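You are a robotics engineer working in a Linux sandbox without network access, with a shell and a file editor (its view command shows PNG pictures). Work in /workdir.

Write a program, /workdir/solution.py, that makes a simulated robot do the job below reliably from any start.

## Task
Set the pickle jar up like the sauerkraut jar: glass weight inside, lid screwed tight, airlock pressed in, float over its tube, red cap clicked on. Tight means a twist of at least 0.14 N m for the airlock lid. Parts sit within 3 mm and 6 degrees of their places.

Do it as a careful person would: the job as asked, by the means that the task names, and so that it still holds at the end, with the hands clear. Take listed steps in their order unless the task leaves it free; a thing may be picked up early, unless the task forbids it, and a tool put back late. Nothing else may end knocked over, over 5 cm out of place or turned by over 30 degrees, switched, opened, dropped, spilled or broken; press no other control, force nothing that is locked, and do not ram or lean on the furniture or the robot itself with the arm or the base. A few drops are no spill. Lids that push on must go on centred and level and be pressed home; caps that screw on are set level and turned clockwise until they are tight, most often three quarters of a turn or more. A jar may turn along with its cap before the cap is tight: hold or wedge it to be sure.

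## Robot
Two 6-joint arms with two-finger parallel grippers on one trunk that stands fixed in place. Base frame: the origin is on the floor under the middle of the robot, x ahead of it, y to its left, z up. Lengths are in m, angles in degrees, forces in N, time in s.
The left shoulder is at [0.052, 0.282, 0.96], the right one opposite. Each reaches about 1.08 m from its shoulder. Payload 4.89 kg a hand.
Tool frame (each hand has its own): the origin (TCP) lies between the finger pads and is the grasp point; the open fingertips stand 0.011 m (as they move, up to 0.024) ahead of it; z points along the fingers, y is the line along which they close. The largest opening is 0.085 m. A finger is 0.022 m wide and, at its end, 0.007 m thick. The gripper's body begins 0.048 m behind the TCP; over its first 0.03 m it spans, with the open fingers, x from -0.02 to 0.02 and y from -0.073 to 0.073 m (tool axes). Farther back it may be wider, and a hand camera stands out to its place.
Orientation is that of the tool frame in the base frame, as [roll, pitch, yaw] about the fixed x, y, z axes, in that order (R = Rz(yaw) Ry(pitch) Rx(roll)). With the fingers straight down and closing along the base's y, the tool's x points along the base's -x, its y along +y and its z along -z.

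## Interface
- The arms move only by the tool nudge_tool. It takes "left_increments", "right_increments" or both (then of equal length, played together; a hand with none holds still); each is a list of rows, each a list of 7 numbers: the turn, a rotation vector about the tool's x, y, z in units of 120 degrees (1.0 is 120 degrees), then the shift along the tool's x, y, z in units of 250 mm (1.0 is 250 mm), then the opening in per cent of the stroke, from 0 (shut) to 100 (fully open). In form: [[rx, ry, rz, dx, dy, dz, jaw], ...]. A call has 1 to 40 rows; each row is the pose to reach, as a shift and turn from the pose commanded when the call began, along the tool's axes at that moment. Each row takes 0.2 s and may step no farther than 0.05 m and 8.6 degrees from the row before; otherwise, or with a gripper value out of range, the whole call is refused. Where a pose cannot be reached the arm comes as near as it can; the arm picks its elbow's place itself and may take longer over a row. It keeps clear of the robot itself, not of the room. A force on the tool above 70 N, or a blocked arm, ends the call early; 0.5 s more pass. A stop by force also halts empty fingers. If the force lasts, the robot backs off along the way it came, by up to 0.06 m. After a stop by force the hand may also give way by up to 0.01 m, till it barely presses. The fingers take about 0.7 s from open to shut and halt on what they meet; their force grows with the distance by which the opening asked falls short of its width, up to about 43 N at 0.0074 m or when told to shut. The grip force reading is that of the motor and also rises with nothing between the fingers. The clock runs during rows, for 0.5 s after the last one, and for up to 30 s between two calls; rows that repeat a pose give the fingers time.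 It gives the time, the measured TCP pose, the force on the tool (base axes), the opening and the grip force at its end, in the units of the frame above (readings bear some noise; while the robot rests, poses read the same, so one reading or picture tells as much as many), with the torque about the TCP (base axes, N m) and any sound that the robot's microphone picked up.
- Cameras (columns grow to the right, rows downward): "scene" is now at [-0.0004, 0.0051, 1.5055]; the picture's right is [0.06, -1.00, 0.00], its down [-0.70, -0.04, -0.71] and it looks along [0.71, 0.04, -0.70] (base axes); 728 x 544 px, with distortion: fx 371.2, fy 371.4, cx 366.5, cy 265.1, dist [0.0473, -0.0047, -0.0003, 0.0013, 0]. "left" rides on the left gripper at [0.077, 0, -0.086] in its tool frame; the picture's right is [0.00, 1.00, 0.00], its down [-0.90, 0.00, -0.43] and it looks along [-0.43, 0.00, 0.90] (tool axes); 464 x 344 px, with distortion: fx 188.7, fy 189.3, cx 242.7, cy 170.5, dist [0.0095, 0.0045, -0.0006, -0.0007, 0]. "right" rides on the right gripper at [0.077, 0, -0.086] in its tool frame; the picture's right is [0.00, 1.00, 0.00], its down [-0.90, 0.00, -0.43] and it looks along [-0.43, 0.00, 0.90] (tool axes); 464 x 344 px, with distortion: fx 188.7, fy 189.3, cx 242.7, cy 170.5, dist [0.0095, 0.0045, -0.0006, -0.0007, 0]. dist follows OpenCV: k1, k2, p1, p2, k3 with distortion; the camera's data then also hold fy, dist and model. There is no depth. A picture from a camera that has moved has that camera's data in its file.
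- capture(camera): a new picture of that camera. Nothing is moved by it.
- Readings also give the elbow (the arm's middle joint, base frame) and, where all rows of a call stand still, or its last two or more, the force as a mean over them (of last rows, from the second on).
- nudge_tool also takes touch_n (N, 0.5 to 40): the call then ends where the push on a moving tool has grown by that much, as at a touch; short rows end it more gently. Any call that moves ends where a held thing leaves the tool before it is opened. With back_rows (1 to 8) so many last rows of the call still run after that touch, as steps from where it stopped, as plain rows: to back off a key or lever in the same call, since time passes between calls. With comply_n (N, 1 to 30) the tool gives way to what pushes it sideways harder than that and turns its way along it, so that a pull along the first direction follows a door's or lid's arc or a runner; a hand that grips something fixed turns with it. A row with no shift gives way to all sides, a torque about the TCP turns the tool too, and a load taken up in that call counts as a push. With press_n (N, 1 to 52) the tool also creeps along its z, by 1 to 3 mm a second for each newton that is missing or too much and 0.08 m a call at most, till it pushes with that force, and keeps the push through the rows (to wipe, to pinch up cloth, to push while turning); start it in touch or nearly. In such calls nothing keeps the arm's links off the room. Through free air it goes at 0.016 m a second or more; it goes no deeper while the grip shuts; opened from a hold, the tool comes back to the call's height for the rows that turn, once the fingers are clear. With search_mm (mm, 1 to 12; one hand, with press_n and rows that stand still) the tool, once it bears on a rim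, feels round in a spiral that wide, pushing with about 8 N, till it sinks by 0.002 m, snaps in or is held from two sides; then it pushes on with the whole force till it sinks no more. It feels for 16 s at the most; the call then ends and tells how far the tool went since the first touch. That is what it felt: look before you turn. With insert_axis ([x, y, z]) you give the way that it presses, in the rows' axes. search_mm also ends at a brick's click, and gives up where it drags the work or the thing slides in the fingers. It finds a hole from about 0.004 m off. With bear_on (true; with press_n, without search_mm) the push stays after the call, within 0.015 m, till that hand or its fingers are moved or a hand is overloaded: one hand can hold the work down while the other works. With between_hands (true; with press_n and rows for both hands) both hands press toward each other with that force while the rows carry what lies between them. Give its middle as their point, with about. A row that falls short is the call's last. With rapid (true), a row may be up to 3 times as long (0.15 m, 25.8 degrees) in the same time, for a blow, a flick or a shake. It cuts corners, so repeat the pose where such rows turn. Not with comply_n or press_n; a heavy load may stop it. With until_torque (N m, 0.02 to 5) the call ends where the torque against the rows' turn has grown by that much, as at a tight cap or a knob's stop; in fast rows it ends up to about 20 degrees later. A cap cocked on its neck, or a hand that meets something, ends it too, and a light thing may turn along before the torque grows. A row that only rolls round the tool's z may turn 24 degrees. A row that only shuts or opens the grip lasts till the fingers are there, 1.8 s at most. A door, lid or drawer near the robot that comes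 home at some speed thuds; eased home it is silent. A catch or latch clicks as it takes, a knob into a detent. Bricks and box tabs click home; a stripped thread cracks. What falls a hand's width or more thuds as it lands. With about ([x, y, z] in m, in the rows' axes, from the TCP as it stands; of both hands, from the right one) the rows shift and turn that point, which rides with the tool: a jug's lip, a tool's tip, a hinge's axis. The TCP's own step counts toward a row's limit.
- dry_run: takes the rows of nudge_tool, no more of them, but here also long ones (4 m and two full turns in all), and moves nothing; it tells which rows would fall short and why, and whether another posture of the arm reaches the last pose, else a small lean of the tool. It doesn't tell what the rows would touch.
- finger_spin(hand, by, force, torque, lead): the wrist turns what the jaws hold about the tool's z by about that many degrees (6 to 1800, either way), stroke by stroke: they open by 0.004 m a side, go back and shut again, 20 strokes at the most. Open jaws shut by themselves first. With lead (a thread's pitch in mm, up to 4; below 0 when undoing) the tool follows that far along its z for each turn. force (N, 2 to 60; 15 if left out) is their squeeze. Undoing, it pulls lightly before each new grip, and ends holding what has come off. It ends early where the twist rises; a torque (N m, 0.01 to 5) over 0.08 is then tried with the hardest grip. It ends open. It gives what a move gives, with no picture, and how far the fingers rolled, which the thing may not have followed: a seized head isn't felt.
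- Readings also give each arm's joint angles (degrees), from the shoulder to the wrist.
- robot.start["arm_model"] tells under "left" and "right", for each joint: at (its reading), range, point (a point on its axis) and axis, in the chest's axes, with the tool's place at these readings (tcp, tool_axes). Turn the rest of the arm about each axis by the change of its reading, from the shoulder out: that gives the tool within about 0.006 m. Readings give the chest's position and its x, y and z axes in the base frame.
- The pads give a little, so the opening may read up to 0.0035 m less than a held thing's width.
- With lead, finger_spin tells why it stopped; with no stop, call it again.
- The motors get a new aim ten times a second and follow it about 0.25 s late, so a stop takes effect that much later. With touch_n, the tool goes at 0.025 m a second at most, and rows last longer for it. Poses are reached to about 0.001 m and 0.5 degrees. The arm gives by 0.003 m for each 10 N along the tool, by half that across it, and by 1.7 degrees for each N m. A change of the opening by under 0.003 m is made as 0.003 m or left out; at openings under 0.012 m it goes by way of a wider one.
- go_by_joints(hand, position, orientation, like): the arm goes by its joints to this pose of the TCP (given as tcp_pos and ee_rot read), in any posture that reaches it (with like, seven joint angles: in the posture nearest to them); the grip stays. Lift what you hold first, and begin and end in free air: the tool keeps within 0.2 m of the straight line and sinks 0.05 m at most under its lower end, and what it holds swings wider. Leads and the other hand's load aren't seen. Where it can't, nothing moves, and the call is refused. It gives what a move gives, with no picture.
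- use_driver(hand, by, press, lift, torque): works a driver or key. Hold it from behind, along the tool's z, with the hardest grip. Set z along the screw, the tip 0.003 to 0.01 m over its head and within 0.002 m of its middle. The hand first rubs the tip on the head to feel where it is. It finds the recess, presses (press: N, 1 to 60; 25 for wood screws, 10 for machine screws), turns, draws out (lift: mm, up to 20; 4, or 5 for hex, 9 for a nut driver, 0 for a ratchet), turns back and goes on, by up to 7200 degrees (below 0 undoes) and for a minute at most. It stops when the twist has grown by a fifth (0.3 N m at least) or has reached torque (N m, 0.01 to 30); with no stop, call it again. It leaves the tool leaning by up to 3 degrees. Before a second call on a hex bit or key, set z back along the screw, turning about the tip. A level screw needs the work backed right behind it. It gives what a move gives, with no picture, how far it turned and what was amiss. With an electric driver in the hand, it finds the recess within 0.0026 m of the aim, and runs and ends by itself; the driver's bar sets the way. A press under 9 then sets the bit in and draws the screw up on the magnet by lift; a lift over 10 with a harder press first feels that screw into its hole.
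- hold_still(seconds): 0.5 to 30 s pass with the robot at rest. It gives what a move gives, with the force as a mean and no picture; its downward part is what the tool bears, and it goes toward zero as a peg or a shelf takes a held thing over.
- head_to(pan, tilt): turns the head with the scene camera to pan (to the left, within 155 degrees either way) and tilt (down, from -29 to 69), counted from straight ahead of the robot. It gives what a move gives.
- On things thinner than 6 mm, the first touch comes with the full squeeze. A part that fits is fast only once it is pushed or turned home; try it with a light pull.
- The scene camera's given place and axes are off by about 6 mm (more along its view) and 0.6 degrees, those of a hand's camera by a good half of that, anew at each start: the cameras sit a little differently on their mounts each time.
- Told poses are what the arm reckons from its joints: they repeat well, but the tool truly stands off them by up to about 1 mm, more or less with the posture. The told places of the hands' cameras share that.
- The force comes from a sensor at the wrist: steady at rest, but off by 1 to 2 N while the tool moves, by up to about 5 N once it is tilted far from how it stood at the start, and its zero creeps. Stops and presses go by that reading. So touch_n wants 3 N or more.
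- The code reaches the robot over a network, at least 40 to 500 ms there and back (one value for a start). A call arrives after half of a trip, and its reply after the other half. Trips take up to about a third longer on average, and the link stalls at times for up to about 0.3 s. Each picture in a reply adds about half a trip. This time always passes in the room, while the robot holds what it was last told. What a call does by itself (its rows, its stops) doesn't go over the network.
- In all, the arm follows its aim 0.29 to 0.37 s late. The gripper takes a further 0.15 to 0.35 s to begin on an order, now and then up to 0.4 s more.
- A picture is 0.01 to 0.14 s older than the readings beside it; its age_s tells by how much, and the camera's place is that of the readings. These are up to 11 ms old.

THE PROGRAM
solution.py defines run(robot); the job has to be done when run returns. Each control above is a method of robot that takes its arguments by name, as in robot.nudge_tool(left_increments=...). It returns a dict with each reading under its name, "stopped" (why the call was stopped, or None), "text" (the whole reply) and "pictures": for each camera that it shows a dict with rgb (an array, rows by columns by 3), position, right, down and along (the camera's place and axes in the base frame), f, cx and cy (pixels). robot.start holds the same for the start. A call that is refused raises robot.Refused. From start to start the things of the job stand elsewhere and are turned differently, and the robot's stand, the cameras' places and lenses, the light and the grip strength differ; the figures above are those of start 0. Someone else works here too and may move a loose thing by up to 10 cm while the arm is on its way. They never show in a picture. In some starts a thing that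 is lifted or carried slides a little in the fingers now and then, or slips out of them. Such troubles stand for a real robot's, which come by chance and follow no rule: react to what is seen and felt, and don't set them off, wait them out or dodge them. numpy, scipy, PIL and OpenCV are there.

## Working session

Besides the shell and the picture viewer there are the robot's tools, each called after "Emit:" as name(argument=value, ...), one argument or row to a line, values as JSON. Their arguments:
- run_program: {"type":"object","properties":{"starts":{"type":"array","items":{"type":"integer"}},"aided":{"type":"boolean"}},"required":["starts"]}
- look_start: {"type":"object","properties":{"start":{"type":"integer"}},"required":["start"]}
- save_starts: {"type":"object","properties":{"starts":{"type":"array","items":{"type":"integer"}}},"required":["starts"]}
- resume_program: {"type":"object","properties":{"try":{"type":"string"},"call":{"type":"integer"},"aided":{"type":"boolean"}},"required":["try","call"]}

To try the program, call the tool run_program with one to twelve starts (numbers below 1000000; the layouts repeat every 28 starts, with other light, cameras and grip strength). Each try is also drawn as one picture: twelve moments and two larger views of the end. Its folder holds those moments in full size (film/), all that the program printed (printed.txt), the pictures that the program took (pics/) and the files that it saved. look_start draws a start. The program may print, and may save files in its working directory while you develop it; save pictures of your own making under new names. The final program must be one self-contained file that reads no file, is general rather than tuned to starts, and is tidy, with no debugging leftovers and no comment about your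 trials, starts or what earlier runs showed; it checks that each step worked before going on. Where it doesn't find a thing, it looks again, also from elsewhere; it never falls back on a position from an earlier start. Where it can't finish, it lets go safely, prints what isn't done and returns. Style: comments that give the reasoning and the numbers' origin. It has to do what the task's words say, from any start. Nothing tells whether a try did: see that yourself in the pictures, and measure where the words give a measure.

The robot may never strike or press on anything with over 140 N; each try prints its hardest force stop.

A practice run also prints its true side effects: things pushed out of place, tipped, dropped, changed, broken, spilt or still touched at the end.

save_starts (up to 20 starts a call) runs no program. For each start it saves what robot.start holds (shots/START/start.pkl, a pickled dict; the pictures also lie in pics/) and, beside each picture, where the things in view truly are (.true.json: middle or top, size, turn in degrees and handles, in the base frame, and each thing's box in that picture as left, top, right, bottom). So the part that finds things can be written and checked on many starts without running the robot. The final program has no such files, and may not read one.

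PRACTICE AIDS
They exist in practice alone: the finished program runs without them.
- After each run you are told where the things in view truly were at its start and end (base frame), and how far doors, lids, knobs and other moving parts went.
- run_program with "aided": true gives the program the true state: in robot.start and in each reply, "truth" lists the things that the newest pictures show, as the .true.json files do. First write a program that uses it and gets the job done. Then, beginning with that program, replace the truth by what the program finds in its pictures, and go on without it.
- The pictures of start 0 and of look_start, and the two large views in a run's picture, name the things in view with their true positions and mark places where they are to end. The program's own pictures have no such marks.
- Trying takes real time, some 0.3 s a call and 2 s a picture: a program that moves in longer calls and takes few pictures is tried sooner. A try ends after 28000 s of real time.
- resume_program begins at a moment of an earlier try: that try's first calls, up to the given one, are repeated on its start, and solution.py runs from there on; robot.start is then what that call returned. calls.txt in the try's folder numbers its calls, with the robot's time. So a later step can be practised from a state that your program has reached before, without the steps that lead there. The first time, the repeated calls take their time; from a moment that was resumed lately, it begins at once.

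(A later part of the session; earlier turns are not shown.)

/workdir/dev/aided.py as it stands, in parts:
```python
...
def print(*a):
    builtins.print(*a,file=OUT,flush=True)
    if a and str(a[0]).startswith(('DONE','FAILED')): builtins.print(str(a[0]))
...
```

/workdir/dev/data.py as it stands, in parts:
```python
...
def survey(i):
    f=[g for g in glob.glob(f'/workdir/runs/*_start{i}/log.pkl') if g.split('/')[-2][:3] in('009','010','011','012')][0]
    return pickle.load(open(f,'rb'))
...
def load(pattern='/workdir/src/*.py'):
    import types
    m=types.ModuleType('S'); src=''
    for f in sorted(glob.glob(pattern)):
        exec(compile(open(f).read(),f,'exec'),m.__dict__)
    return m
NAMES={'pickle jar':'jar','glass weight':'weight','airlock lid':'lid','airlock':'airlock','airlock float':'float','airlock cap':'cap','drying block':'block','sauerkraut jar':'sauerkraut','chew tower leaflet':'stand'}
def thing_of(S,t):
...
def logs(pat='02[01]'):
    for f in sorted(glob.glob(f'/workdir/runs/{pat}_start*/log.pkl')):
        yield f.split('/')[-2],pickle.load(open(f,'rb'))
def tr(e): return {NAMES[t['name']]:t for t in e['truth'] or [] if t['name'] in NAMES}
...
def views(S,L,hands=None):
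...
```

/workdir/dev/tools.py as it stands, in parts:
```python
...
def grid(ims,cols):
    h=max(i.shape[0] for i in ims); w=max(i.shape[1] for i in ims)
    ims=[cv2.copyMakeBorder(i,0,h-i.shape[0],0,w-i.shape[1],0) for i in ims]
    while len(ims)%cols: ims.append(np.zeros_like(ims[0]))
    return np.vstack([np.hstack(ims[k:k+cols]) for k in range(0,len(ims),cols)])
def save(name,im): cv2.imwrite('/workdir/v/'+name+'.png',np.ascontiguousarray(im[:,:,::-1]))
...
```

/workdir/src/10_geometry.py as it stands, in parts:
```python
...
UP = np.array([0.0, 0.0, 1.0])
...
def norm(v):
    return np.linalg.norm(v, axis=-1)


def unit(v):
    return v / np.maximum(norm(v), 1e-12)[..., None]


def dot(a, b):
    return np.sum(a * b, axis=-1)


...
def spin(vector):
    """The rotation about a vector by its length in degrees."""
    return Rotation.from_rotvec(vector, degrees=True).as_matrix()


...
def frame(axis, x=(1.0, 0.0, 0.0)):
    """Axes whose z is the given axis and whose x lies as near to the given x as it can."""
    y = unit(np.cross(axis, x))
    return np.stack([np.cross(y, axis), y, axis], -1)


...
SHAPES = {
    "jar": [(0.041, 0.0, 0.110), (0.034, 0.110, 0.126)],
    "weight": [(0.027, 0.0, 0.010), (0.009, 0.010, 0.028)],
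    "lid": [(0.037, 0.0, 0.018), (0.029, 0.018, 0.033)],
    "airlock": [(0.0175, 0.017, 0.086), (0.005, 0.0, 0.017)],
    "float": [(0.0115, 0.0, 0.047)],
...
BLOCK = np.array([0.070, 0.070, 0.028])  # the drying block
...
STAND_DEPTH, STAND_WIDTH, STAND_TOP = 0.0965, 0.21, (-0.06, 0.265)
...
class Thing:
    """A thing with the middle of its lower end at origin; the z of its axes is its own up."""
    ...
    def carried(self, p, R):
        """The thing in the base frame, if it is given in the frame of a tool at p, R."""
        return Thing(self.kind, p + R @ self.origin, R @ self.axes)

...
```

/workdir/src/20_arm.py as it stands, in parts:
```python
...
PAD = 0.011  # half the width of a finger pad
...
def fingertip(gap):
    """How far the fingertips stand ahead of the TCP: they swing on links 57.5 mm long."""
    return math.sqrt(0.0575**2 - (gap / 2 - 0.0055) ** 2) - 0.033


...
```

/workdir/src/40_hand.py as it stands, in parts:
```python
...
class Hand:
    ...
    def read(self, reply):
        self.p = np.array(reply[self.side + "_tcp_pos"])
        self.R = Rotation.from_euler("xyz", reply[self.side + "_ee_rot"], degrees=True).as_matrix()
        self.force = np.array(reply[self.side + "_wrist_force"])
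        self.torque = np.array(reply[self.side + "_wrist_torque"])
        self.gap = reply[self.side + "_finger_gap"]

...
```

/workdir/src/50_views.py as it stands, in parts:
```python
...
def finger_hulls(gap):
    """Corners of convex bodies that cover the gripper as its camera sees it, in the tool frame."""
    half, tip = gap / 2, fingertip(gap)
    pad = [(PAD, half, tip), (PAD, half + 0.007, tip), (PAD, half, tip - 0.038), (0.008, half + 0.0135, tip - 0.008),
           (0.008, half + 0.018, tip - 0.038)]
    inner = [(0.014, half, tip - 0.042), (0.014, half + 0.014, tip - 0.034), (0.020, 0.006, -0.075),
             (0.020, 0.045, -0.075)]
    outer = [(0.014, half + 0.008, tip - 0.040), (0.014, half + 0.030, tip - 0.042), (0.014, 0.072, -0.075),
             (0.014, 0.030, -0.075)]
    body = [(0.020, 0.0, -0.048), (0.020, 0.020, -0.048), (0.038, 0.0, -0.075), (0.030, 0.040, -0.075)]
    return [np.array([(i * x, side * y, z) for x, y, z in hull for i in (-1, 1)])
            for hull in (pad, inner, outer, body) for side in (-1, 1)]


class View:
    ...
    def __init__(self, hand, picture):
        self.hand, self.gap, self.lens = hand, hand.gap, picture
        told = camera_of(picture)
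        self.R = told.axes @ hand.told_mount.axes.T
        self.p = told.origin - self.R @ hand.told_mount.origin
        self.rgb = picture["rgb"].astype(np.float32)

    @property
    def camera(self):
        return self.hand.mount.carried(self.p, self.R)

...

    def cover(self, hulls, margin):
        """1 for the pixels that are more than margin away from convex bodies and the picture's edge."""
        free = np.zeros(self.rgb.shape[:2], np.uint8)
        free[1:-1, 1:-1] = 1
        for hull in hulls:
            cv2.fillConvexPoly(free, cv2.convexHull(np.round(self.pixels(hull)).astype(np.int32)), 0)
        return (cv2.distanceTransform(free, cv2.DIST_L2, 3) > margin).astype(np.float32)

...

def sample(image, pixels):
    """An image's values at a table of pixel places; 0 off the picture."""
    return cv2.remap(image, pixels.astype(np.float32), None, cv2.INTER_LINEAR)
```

View /workdir/v/a.png

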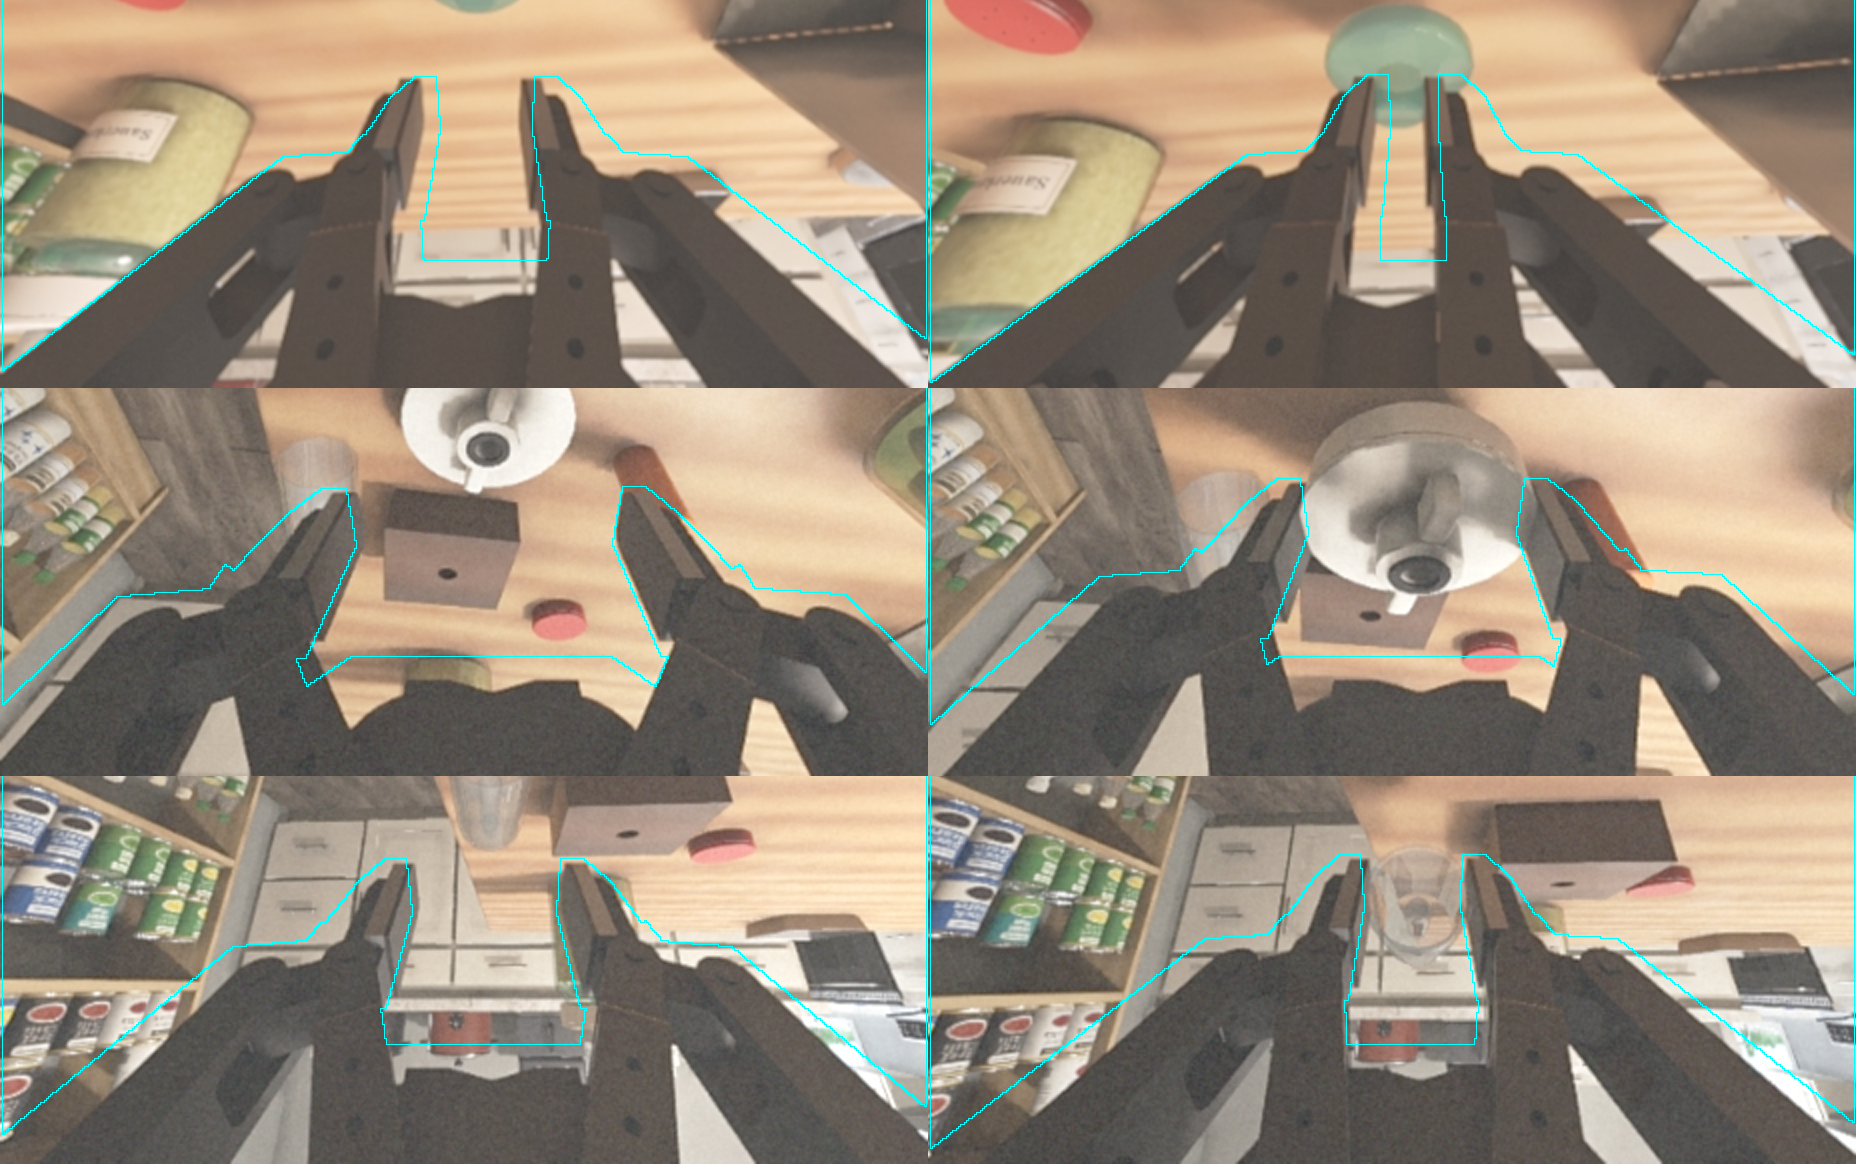

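```bash
cd /workdir && python3 - <<'E'
s=open('src/50_views.py').read()
s=s.replace("body = [(0.020, 0.0, -0.048), (0.020, 0.020, -0.048), (0.038, 0.0, -0.075), (0.030, 0.040, -0.075)]","body = [(0.020, 0.0, -0.053), (0.020, 0.020, -0.053), (0.036, 0.0, -0.075), (0.028, 0.040, -0.075)]")
s=s.replace("""        self.rgb = picture["rgb"].astype(np.float32)
""","""        self.rgb = cv2.GaussianBlur(picture["rgb"].astype(np.float32), (0, 0), 0.6)
""")
a=s.index("    def cover("); b=s.index("def sample(")
s=s[:a]+'''    def past(self, hulls=(), fingers=True):
        """1 for the pixels that are over 2 px clear of the picture's edge, the gripper and convex bodies."""
        free = np.zeros(self.rgb.shape[:2], np.float32)
        free[2:-2, 2:-2] = 1
        for hull in [*hulls, *(self.p + hull @ self.R.T for hull in finger_hulls(self.gap) if fingers)]:
            corners = cv2.convexHull(np.round(self.pixels(hull)).astype(np.int32))
            cv2.fillConvexPoly(free, corners, 0)
            cv2.polylines(free, [corners], True, 0, 3)
        return free


'''+s[b:]
open('src/50_views.py','w').write(s)
E
cat > src/55_fit.py <<'E'
# ---------------------------------------------------------------- fitting outlines

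# The cylinders (radius, from, to) whose edges show in pictures, measured like SHAPES. Of the jar
# that is its brine, as the glass hardly shows.
OUTLINES = {
    "jar": [(0.038, 0.004, 0.098)],
    "weight": [(0.027, 0.003, 0.007), (0.009, 0.010, 0.028)],
    "lid": [(0.037, 0.0, 0.018), (0.0125, 0.018, 0.033), (0.009, 0.033, 0.034)],
    "airlock": [(0.0175, 0.017, 0.086), (0.0045, 0.0, 0.017)],
    "float": [(0.0115, 0.0, 0.047)],
    "cap": [(0.0205, 0.0, 0.012)],
    "sauerkraut": [(0.040, 0.004, 0.098), (0.037, 0.112, 0.130), (0.0205, 0.205, 0.217)],
}
WOOD = unit(np.array([199.0, 153.0, 105.0]))  # the table's mean colour in pictures
# Shadows and grain change mostly the wood's brightness, so such a change counts only a quarter.
CONTRAST = np.eye(3) - 0.75 * np.outer(WOOD, WOOD)


class Prism:
    """An upright piece of a thing, from the corners (x, y) of its base, counterclockwise."""

    def __init__(self, thing, base, low, high):
        self.thing, self.round = thing, len(base) > 4
        self.low, self.high = (thing.origin + np.insert(base, 2, z, axis=1) @ thing.axes.T for z in (low, high))
        self.corners = np.concatenate([self.low, self.high])

    def edges(self, eye):
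        """The ends of the edges that can be seen from a point."""
        low, high, axis = self.low, self.high, self.thing.axis
        next_low, next_high = np.roll(low, -1, 0), np.roll(high, -1, 0)
        wall = dot(np.cross(next_low - low, axis), eye - low) > 0
        foot, top = wall | (dot(eye - low[0], axis) < 0), wall | (dot(eye - high[0], axis) > 0)
        side = wall != np.roll(wall, 1)
        return (np.concatenate([low[foot], high[top], low[side]]),
                np.concatenate([next_low[foot], next_high[top], high[side]]))


def prisms(thing):
    square = np.array([(1, 1), (-1, 1), (-1, -1), (1, -1)])
    if thing.kind == "block":
        return [Prism(thing, square * BLOCK[:2] / 2, 0.0, BLOCK[2])]
    if thing.kind == "stand":
        return [Prism(thing, square * [STAND_DEPTH, STAND_WIDTH], 0.0, 0.002)]
    t = np.radians(np.arange(0, 360, 7.5))
    return [Prism(thing, radius * np.stack([np.cos(t), np.sin(t)], -1), low, high)
            for radius, low, high in OUTLINES[thing.kind]]


def finger_edges(gap):
    """The ends of the pads' edges that stand against the background, in the tool frame."""
    half, tip = gap / 2, fingertip(gap)
    line = np.array([(PAD, half + 0.0065, tip - 0.006), (PAD, half + 0.0065, tip), (PAD, half, tip),
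                     (-PAD, half, tip), (-PAD, half, tip - 0.030)])
    lines = np.array([line, line * [1, -1, 1]])
    return lines[:, :-1].reshape(-1, 3), lines[:, 1:].reshape(-1, 3)


class Outline:
    """Points on a model's edges, each with the picture's edges that lie across it."""

    STEP = 0.5  # px between samples across an edge

    def __init__(self, view, starts, ends, free, reach):
        self.view = view
        lengths = norm(view.pixels(ends) - view.pixels(starts))
        counts = np.clip(np.round(lengths / 2.5), 1, 60).astype(int)
        shares = np.concatenate([(np.arange(count) + 0.5) / count for count in counts])[:, None]
        starts, ends = np.repeat(starts, counts, 0), np.repeat(ends, counts, 0)
        self.points = starts + shares * (ends - starts)
        pixels = view.pixels(self.points)
        along = unit(view.pixels(self.points + 1e-5 * unit(ends - starts)) - pixels)
        across = along[:, ::-1] * [1, -1]
        # How many px a point moves across its edge for each m that it moves in space.
        self.gradients = np.stack([dot(view.pixels(self.points + 1e-5 * e) - pixels, across) for e in np.eye(3)], -1) / 1e-5
        # Neighbours within 2.5 px share their errors, so they share their weight.
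        self.weights = np.repeat(np.minimum(lengths / counts / 2.5, 1), counts) * (sample(free, pixels[None])[0] > 0.99)

        steps = np.arange(-reach - 1, reach + 1.1, self.STEP)
        line = pixels[:, None] + steps[:, None] * across[:, None]
        profile = sum(sample(view.rgb, line + k * along[:, None]) for k in (-1.5, 0, 1.5)) / 3
        slope = norm((profile[:, 2:] - profile[:, :-2]) @ CONTRAST) / (profile.mean((1, 2))[:, None] + 40)
        before, here, after = slope[:, :-2], slope[:, 1:-1], slope[:, 2:]
        peak = (here > before) & (here >= after) & (sample(free, line[:, 2:-2]) > 0.99)
        self.offsets = steps[2:-2] + peak * self.STEP * (after - before) / np.maximum(2 * (2 * here - before - after), 1e-9)
        self.clearness = peak * here**2 / (here**2 + 0.035**2)  # grain and noise reach about 0.02

    def matches(self, shifts, blur):
        """How well each of the picture's edges matches its point, moved across by shifts."""
        return self.clearness * np.exp(-0.5 * ((self.offsets - shifts[:, None]) / blur) ** 2)

    def scores(self, shifts, blur):
        """How much of the outline lies on edges, for each column of shifts."""
        reach = (self.offsets.shape[1] - 1) / 2 * self.STEP
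        steps = np.arange(-reach, reach + 0.1, self.STEP)
        table = np.stack([self.matches(np.full(len(shifts), s), blur).max(1) for s in steps], -1)
        index = np.round((shifts + reach) / self.STEP).astype(int)
        within = (index >= 0) & (index < len(steps))
        return self.weights @ (np.take_along_axis(table, index * within, 1) * within)


class Guess:
    """Things that move as one. freedom has a row (shift, turn) for each move that they may be off by."""

    def __init__(self, things, freedom, in_tool=False):
        self.things, self.freedom, self.in_tool = things, np.reshape(freedom, (-1, 6)), in_tool
        self.pivot, self.amounts = things[0].middle, np.zeros(len(self.freedom))
        self.seen = self.support = 0.0

    def move(self, amounts):
        shift, turn = np.split(amounts @ self.freedom, 2)
        for thing in self.things:
            thing.origin = self.pivot + shift + spin(turn) @ (thing.origin - self.pivot)
            thing.axes = spin(turn) @ thing.axes
        self.pivot, self.amounts = self.pivot + shift, self.amounts + amounts

    def slopes(self, outline):
        """How many px each point of an outline moves across its edge for each unit of freedom."""
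        points, gradients, view = outline.points, outline.gradients, outline.view
        if self.in_tool:
            points, gradients = (points - view.p) @ view.R, gradients @ view.R
        slopes = np.hstack([gradients, np.radians(np.cross(points - self.pivot, gradients))]) @ self.freedom.T
        return -slopes if self.things[0].kind == "camera" else slopes

    def outlines(self, view, others, reach):
        """The outlines in a view, without what nearer pieces hide. A camera is placed by the fingers."""
        if self.things[0].kind == "camera":
            if self.things[0] is not view.hand.mount:
                return []
            ends = (view.p + points @ view.R.T for points in finger_edges(view.gap))
            return [Outline(view, *ends, view.past(fingers=False), reach)]
        eye, outlines = view.camera.origin, []
        own = [piece for thing in self.things for piece in prisms(thing.carried(view.p, view.R) if self.in_tool else thing)]
        solid = [piece for piece in own + [piece for thing in others for piece in prisms(thing)]
                 if piece.thing.kind != "airlock"]
        for piece in own:
            away = norm(piece.corners.mean(0) - eye)
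            nearer = [other.corners for other in solid if norm(other.corners.mean(0) - eye) < away]
            outlines.append(Outline(view, *piece.edges(eye), view.past(nearer), reach))
        return outlines


def fit(views, guesses, things=()):
    """Moves the guesses so that their outlines lie on the edges in the views; things may hide them.

    Each guess first tries many poses within its freedom, as a part has several rims that could
    be taken for each other. Then all are refined together, each edge counting as far as it
    matches. Last, each is told how much of its outline was seen and what share lay on edges.
    """
    def outlines_of(guess, reach):
        found = []
        for view in views:
            others = [thing.carried(view.p, view.R) if other.in_tool else thing for other in guesses
                      for thing in other.things if other is not guess and thing.kind != "camera"]
            found += guess.outlines(view, [*others, *things], reach)
        return found

    for guess in guesses:
        trials = np.random.default_rng(0).normal(size=(len(guess.freedom), 3000)) * np.linspace(0, 1.6, 3000)
        scores = sum(outline.scores(guess.slopes(outline) @ trials, 1.0) for outline in outlines_of(guess, 14))
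        guess.move(trials[:, np.argmax(scores - 0.5 * np.sum(trials**2, 0))])

    for blurs in ((2.0, 1.6, 1.3, 1.0, 1.0), (1.0, 0.8, 0.7, 0.7, 0.7)):
        terms = [(guess, outline, np.hstack([other.slopes(outline) * (other is guess or other.things[0] is outline.view.hand.mount)
                                             for other in guesses]))
                 for guess in guesses for outline in outlines_of(guess, 5)]
        moved = np.concatenate([guess.amounts for guess in guesses])
        step = np.zeros(len(moved))
        for blur in blurs:
            normal, pull = np.eye(len(moved)), -moved
            for _, outline, slopes in terms:
                shares = outline.matches(slopes @ step, blur)
                shares *= (outline.weights / (shares.sum(1) + 0.25))[:, None]  # a point may have no edge
                normal = normal + slopes.T @ (slopes * shares.sum(1)[:, None])
                pull = pull + slopes.T @ dot(shares, outline.offsets)
            step = np.linalg.solve(normal, pull)
        for guess, amounts in zip(guesses, np.split(step, np.cumsum([len(guess.amounts) for guess in guesses]))):
            guess.move(amounts)

    for guess in guesses:
        own = [(outline, slopes) for owner, outline, slopes in terms if owner is guess]
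        guess.seen = sum(outline.weights.sum() for outline, _ in own)
        guess.support = sum(outline.weights @ outline.matches(slopes @ step, 1.0).max(1)
                            for outline, slopes in own) / max(guess.seen, 1)


def freedom(shifts=(), turns=()):
    """Rows for a Guess from the likely shifts and turns (rotation vectors)."""
    return [[*shift, 0, 0, 0] for shift in shifts] + [[0, 0, 0, *turn] for turn in turns]


def mount_guess(hand):
    """A hand's camera sits about 3 mm and 0.35 degrees off its told place."""
    return Guess([hand.mount], freedom(0.0025 * np.eye(3), 0.3 * np.eye(3)), in_tool=True)


def table_guess(things, error):
    """Things on the table may be off sideways by about error; what is not round may be turned, too."""
    turns = [700 * error * UP] if things[0].lying or things[0].kind == "block" else []
    if things[0].kind == "stand":
        turns = [250 * error * UP]
    return Guess(things, freedom(error * np.eye(3)[:2], turns))


E
cat >> dev/data.py <<'E'
def draw(S,v,things,z=3,box=None,fingers=True,gamma=0.7):
    g=cv2.resize(((v.lens['rgb']/255.)**gamma*255).astype(np.uint8),None,fx=z,fy=z,interpolation=cv2.INTER_CUBIC)
    segs=[p.edges(v.camera.origin) for t in things for p in S.prisms(t)]
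    if fingers: segs.append([v.p+q@v.R.T for q in S.finger_edges(v.gap)])
    for a,b in segs:
        for p,q in zip(a,b):
            n=max(1,int(np.linalg.norm(v.pixels(p)-v.pixels(q))/2.5))
            for t in (np.arange(n)+.5)/n:
                x,y=((v.pixels(p+t*(q-p))+.5)*z-.5).round().astype(int)
                if 0<=x<g.shape[1] and 0<=y<g.shape[0]: g[y:y+2,x:x+2]=(0,255,255)
    if box is not None:
        c,w,h=box; x,y=(np.array(c)*z).astype(int); x=int(np.clip(x-w//2,0,g.shape[1]-w)); y=int(np.clip(y-h//2,0,g.shape[0]-h)); g=g[y:y+h,x:x+w]
    return g
E
cat > /tmp/a.py <<'E'
import sys,time; sys.path.insert(0,'dev')
from data import *
S=load()
ims=[];A=[]
for i in range(28):
    V,H=views(S,survey(i)); G=[S.mount_guess(h) for h in H.values()]; t=time.time()
    S.fit(V,G)
    for g in G: A.append([*(g.amounts@g.freedom*[1e3,1e3,1e3,1,1,1]),g.seen,g.support])
    if i<4:
        for v in V[1:3]: ims.append(draw(S,v,[],4,((240,225),900,400)))
A=np.array(A); print(time.time()-t,A[:8],A.mean(0),A.std(0),A.min(0),sep='\n')
save('a',grid(ims,2))
E
python3 /tmp/a.py
```

```text
0.027987241744995117
[[ -0.2673  -0.5604   0.3916   0.0111   0.0731   0.0967 131.8997   0.6605]
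 [ -1.7233  -2.7423   5.1445  -0.0621   0.0728   0.1901 137.1947   0.7338]
 [ -1.076    2.4989  -1.0336  -0.1176   0.1677  -0.0754 128.0824   0.6386]
 [  0.8027   0.2829  -2.7687  -0.1266   0.0169   0.0455 126.7804   0.7339]
 [ -1.7747  -1.5827   1.9878  -0.0599   0.1315   0.0173 134.4482   0.519 ]
 [ -1.4551  -0.3361   4.7335   0.0326   0.1066   0.029  137.0946   0.739 ]
 [  4.3187   2.3604  -2.8535  -0.0116   0.11     0.0586 126.7262   0.591 ]
 [  0.949    0.3794   3.7208  -0.1217   0.0926   0.0177 134.8906   0.6503]]
[ -0.2786   0.2861   1.0563  -0.0728   0.1052   0.037  132.057    0.6574]
[2.1313 1.9185 3.2197 0.1193 0.0757 0.1198 4.8598 0.0946]
[ -4.6457  -3.6155  -6.6492  -0.3221  -0.0903  -0.241  122.0603   0.4645]
```

View /workdir/v/a.png

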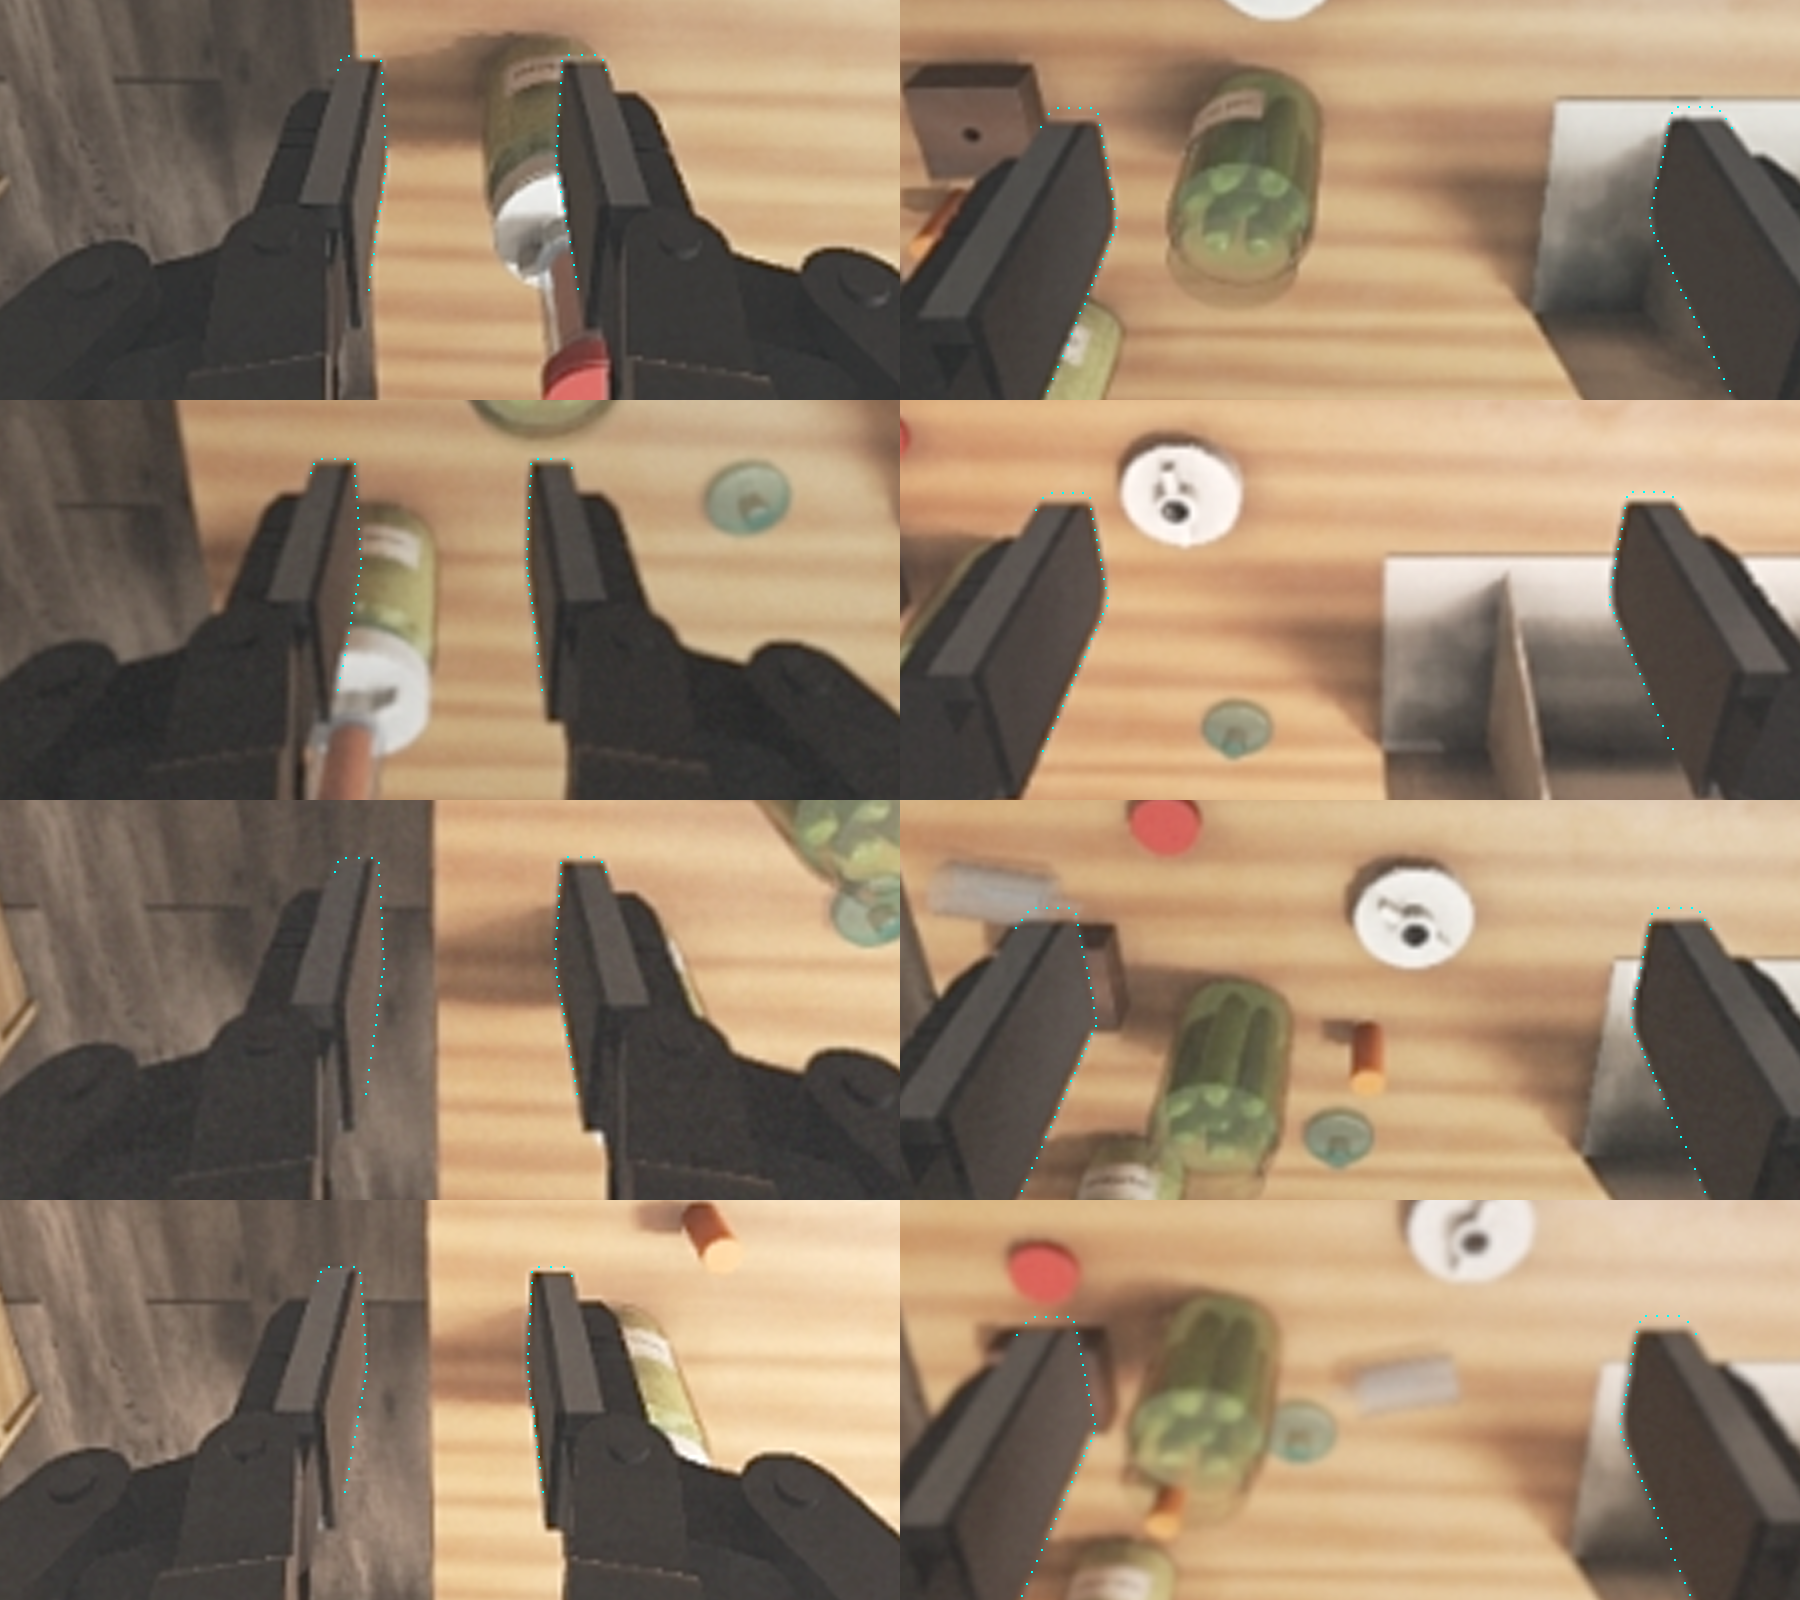

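```bash
cd /workdir && cat >> dev/data.py <<'E'
def true_things(S,v):
    "upright, not held things of a view, at their true places"
    out={}
    for k,t in tr(v.e).items():
        if k=='stand' or t['tilt']>1 or (v.e.get('held') and v.e['held'][0]==k): continue
        c=t['centre']; out[k]=S.Thing(k,[c[0],c[1],t['foot_top_z'][0]],S.spin([0,0,t['yaw']]))
    return out
def calib_truth(S,V,hand,kinds=('lid','cap','block','float')):
    "fit the mount to true things"
    g=S.mount_guess(hand); V=[v for v in V if v.hand is hand]
    for reach,blurs in ((8,(4,3,2,1.5)),(4,(1.5,1,1)),(3,(1,.7,.7,.7))):
        terms=[]
        for v in V:
            T=true_things(S,v); held=[S.Thing(*v.e['held']).carried(v.p,v.R)] if v.e.get('held') else []
            for k in kinds:
                if k in T and not(k=='float' and T[k].origin[2]>0.75):
                    for o in S.Guess([T[k]],[]).outlines(v,[t for q,t in T.items() if q!=k]+held,reach):
                        o.weights=o.weights*min(1,20/max(o.weights.sum(),1)); terms.append((o,g.slopes(o)))
        step=np.zeros(6)
        for b in blurs:
            N,p=np.eye(6)*.3,-g.amounts*.3
            for o,J in terms:
                s=o.matches(J@step,b); s*=(o.weights/(s.sum(1)+.25))[:,None]; N=N+J.T@(J*s.sum(1)[:,None]); p=p+J.T@(s*o.offsets).sum(1)
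            step=np.linalg.solve(N,p)
        g.move(step)
    g.cov=np.linalg.inv(N); return g
E
cat > /tmp/a.py <<'E'
import sys,time; sys.path.insert(0,'dev')
from data import *
S=load(); M={}
for name,L in logs():
    V,H=views(S,L)
    if name=='021_start1': print({k:(t['centre'],t['foot_top_z'],t['size']) for k,t in tr(L[0]).items()}, {k:(t['centre'],t['foot_top_z']) for k,t in tr(L[-1]).items() if k in S.SEATS})
    for side,h in H.items():
        W=[v for v in V if v.hand is h]
        if len(W)<4: continue
        g=S.mount_guess(h); S.fit([v for v in W if not v.e['held']],[g]); a=g.amounts@g.freedom*[1e3,1e3,1e3,1,1,1]
        o=h.mount.origin.copy()
        g=calib_truth(S,V,h); b=g.amounts@g.freedom*[1e3,1e3,1e3,1,1,1]
        print(name,side,len(W),a.round(2),b.round(2),(np.sqrt(np.diag(g.cov))*[2.5,2.5,2.5,.3,.3,.3]).round(2))
        M[name,side]=(h.mount.origin,h.mount.axes,len(W))
pickle.dump(M,open('/tmp/mounts.pkl','wb'))
E
python3 /tmp/a.py
```

```text
020_start13 left 28 [ 0.37 -1.35 -1.96 -0.1   0.92  0.27] [ 0.52 -0.16  0.37 -0.05 -0.74 -0.15] [0.08 0.07 0.05 0.02 0.02 0.02]
020_start13 right 29 [-3.17 -0.58 -5.05  0.03  0.92  0.1 ] [ 1.2   0.58 -0.16  0.11 -1.19  0.13] [0.12 0.11 0.07 0.03 0.04 0.03]
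020_start15 right 39 [-2.78 -0.13 -0.49 -0.19  0.56 -0.27] [ 2.14  0.26  0.29  0.1  -0.84  0.13] [0.07 0.05 0.04 0.01 0.02 0.01]
020_start15 left 39 [ 0.09  0.11 -3.01 -0.06  0.98 -0.21] [ 2.17 -0.4  -0.55 -0.18 -1.05 -0.22] [0.09 0.06 0.07 0.02 0.03 0.02]
020_start20 right 59 [-2.23  1.52 -0.29  0.27  0.68  0.02] [ 1.86 -1.57 -0.52 -0.2  -0.81 -0.22] [0.06 0.04 0.04 0.01 0.02 0.01]
020_start20 left 5 [-0.52 -1.8   1.61  0.1   0.12 -0.11] [-0.3  -1.23 -1.24 -0.23  0.06 -0.24] [0.28 0.2  0.23 0.07 0.08 0.07]
020_start22 left 31 [-0.02  1.03 -1.86 -0.07  0.97  0.13] [ 1.4  -0.13  0.49 -0.03 -0.95 -0.14] [0.06 0.06 0.06 0.02 0.02 0.02]
020_start22 right 16 [-1.57 -0.26  4.27  0.03  0.66 -0.05] [ 0.72  0.99 -0.67 -0.22 -0.58 -0.02] [0.11 0.09 0.09 0.03 0.04 0.03]
020_start6 left 33 [-0.58 -0.12  6.06  0.27  1.45 -0.19] [ 1.78  0.75 -0.22  0.17 -1.24  0.15] [0.09 0.07 0.06 0.02 0.03 0.02]
020_start7 left 30 [-1.96 -3.34  0.38  0.02  0.59  0.07] [ 0.43  0.55 -0.59  0.   -0.5  -0.03] [0.09 0.07 0.07 0.02 0.03 0.02]
020_start7 right 4 [ 2.88  1.4  -2.03  0.01  0.13 -0.31] [ 1.69 -1.33 -1.19 -0.09 -0.24 -0.01] [0.33 0.25 0.21 0.07 0.12 0.09]
{'jar': ([0.858, -0.04, 0.803], [0.74, 0.866], [0.082, 0.082, 0.126]), 'weight': ([0.996, 0.107, 0.754], [0.74, 0.768], [0.054, 0.054, 0.028]), 'float': ([0.672, -0.115, 0.763], [0.74, 0.787], [0.023, 0.023, 0.047]), 'lid': ([0.776, 0.088, 0.757], [0.74, 0.774], [0.074, 0.074, 0.034]), 'airlock': ([0.689, -0.205, 0.757], [0.74, 0.775], [0.035, 0.035, 0.086]), 'cap': ([0.737, -0.103, 0.746], [0.74, 0.752], [0.041, 0.041, 0.012])} {'weight': ([0.856, -0.041, 0.848], [0.834, 0.862]), 'float': ([0.857, -0.04, 0.913], [0.89, 0.937]), 'lid': ([0.857, -0.041, 0.869], [0.852, 0.886]), 'airlock': ([0.857, -0.041, 0.911], [0.868, 0.954]), 'cap': ([0.857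, -0.041, 0.951], [0.945, 0.957])}
021_start1 left 5 [ 1.49  0.34 -1.24 -0.14  0.05  0.03] [-0.13  0.06 -3.78 -0.17 -0.21 -0.01] [1.76 1.82 1.66 0.38 0.35 0.38]
021_start1 right 26 [-1.64  2.22 -1.56 -0.04  0.81 -0.29] [ 1.8   0.17 -0.83  0.08 -1.03 -0.36] [0.15 0.13 0.11 0.04 0.03 0.04]
021_start14 left 20 [-1.76  2.48  4.22 -0.18  0.91 -0.23] [ 0.16  0.69 -0.69  0.01 -0.65  0.34] [0.11 0.1  0.08 0.02 0.03 0.02]
021_start14 right 17 [ 2.4  -2.39 -0.51 -0.37  0.56  0.26] [ 0.99 -0.38 -1.29 -0.02 -0.52 -0.37] [0.21 0.2  0.12 0.07 0.07 0.05]
021_start17 left 27 [ 2.11 -2.86  1.42 -0.28  0.72  0.16] [ 1.15 -0.31 -0.55 -0.05 -0.83 -0.2 ] [0.11 0.08 0.07 0.02 0.04 0.02]
021_start17 right 5 [-1.32 -0.06  9.73 -0.09  0.3   0.06] [-1.46  2.46 -1.3   0.69 -0.35 -0.68] [0.54 0.68 0.4  0.24 0.21 0.09]
021_start18 left 33 [-5.76  1.17  1.83  0.23  0.98 -0.17] [ 1.57 -0.08 -0.53  0.01 -1.06 -0.08] [0.08 0.08 0.07 0.02 0.02 0.02]
021_start19 left 22 [-1.26  1.79  4.53 -0.36  0.57  0.11] [ 0.91 -0.24 -1.8  -0.2  -0.89 -0.01] [0.08 0.08 0.05 0.02 0.03 0.02]
021_start19 right 9 [ 0.25 -1.19  5.43 -0.14  0.16 -0.12] [ 0.1  -0.23 -1.1  -0.2  -0.   -0.03] [0.15 0.13 0.11 0.04 0.04 0.04]
021_start2 left 26 [-1.12  0.37  4.48  0.21  0.1   0.18] [ 0.28 -0.38 -0.7  -0.16 -0.36 -0.1 ] [0.07 0.07 0.06 0.02 0.02 0.02]
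021_start2 right 5 [-2.12 -0.67  2.48  0.07  0.1  -0.06] [-1.45 -1.   -2.43 -0.07  0.3  -0.52] [0.39 0.44 0.26 0.12 0.12 0.09]
021_start20 right 19 [-1.85  0.71  0.86  0.08  0.77 -0.27] [ 1.52 -0.74 -1.48 -0.07 -0.9   0.11] [0.12 0.1  0.07 0.03 0.04 0.02]
021_start20 left 16 [-0.76 -2.14  3.44 -0.02  0.45 -0.04] [-0.4  -0.87 -2.62 -0.14 -0.26 -0.32] [0.15 0.13 0.11 0.03 0.04 0.04]
021_start23 left 31 [-5.16  1.48  2.45 -0.29  1.07  0.11] [ 1.38  0.69 -0.04  0.06 -1.01  0.41] [0.08 0.08 0.08 0.02 0.03 0.02]
021_start23 right 5 [ 3.76  3.2   0.24 -0.21  0.22  0.07] [-0.01 -0.5  -2.   -0.22 -0.18  0.06] [0.17 0.19 0.11 0.06 0.08 0.03]
021_start24 left 22 [-0.37  0.64  1.95  0.17  0.34 -0.25] [-0.43  0.69 -1.34  0.14 -0.39  0.03] [0.13 0.13 0.09 0.03 0.04 0.02]
021_start24 right 13 [-3.05 -2.27  1.85  0.01  0.56  0.07] [ 0.68  0.53 -0.34 -0.36 -0.71 -0.  ] [0.14 0.11 0.11 0.03 0.05 0.03]
021_start4 left 5 [-0.36  4.53  1.23 -0.1   0.08 -0.19] [ 1.81  1.45 -3.17  0.1  -0.57 -0.24] [0.68 0.89 0.46 0.13 0.08 0.21]
021_start4 right 26 [ 1.57 -1.55 -4.32  0.15  0.8   0.25] [ 1.2   1.34 -0.74  0.17 -1.05  0.14] [0.09 0.08 0.07 0.02 0.02 0.02]
021_start9 left 19 [-2.39  0.29  5.95  0.    0.73 -0.04] [ 1.11 -1.08 -2.61 -0.17 -0.49  0.02] [0.13 0.13 0.09 0.03 0.04 0.03]
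021_start9 right 4 [-2.15  3.31  6.01 -0.21  0.05  0.06] [ 0.58  0.62 -0.82  0.21 -0.48  0.19] [0.2  0.16 0.14 0.05 0.06 0.05]
```

```bash
cd /workdir && cat > /tmp/a.py <<'E'
import sys,time; sys.path.insert(0,'dev')
from data import *
S=load(); M=pickle.load(open('/tmp/mounts.pkl','rb'))
rows=[]
for name,L in logs():
    V,H=views(S,L)
    for side,h in H.items():
        if (name,side) not in M or M[name,side][2]<15: continue
        h.mount.origin,h.mount.axes=M[name,side][:2]
        for v in V:
            if v.hand is not h or v.e['held']: continue
            half,tip=v.gap/2,S.fingertip(v.gap); P=S.PAD; r=[v.gap]
            segs=[((P,half+.0015,tip),(P,half+.005,tip),2),((P-.003,half,tip),(0,half,tip),1),((0,half,tip),(-P+.003,half,tip),1),((-P,half,tip-.004),(-P,half,tip-.016),1),((-P,half,tip-.016),(-P,half,tip-.03),1),((P,half+.0065,tip-.002),(P,half+.0065,tip-.006),1)]
            for a,b,ax in segs:
                d=[]
                for m in (1,-1):
                    o=S.Outline(v,*(v.p+(np.array([q])*[1,m,1])@v.R.T for q in (a,b)),v.past(fingers=False),6)
                    j=np.argmax(o.clearness*np.exp(-(o.offsets/8)**2),1); i=np.arange(len(j)); g=(o.gradients@v.R)[:,ax]*(m if ax==1 else 1)
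                    d.append(np.median(o.offsets[i,j]/g)*1e3)
                r.append(np.mean(d))
            rows.append(r)
rows=np.array(rows)
for g in np.unique((rows[:,0]*250).round()):
    q=rows[(rows[:,0]*250).round()==g]; print(len(q),q[:,0].mean().round(4),np.median(q[:,1:],0).round(2),(1.48*np.median(abs(q[:,1:]-np.median(q[:,1:],0)),0)).round(2))
E
python3 /tmp/a.py
```

```text
8 0.0 [-2.09  0.    0.    0.    0.   -1.04] [3.09 0.   0.   0.   0.   0.1 ]
4 0.0164 [-3.61  0.41  0.29  0.09  0.14  0.12] [0.85 0.25 0.27 0.1  0.07 0.16]
8 0.0247 [-3.05  0.32  0.25  0.24  0.33  0.17] [0.71 0.43 0.18 0.17 0.13 0.28]
37 0.0328 [-3.63  0.26  0.21  0.18  0.17  0.11] [1.01 0.09 0.14 0.15 0.14 0.37]
8 0.0343 [-4.17  0.17  0.11  0.08  0.04 -0.03] [0.89 0.16 0.09 0.03 0.02 0.26]
28 0.0392 [-4.23  0.15  0.13  0.1   0.06 -0.07] [1.1  0.16 0.16 0.12 0.16 0.23]
3 0.0432 [-2.79  0.16  0.15  0.04  0.03  0.  ] [0.52 0.01 0.13 0.08 0.06 0.02]
6 0.0492 [-3.98  0.22  0.21 -0.06  0.   -0.59] [0.74 0.15 0.16 0.06 0.17 1.12]
30 0.0512 [-3.18  0.21  0.09  0.17  0.16 -0.03] [0.96 0.2  0.2  0.23 0.11 0.22]
28 0.0571 [-3.28  0.16  0.13  0.09  0.05 -0.26] [1.39 0.17 0.14 0.12 0.15 0.52]
2 0.0598 [-2.75  0.06  0.11  0.23  0.25  0.2 ] [0.   0.   0.   0.03 0.03 0.  ]
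4 0.0812 [-3.36  0.07  0.06  0.   -0.02 -0.28] [1.24 0.19 0.13 0.17 0.15 0.76]
221 0.085 [-3.69  0.34  0.22  0.27  0.27 -0.14] [0.93 0.25 0.36 0.3  0.3  0.71]
```

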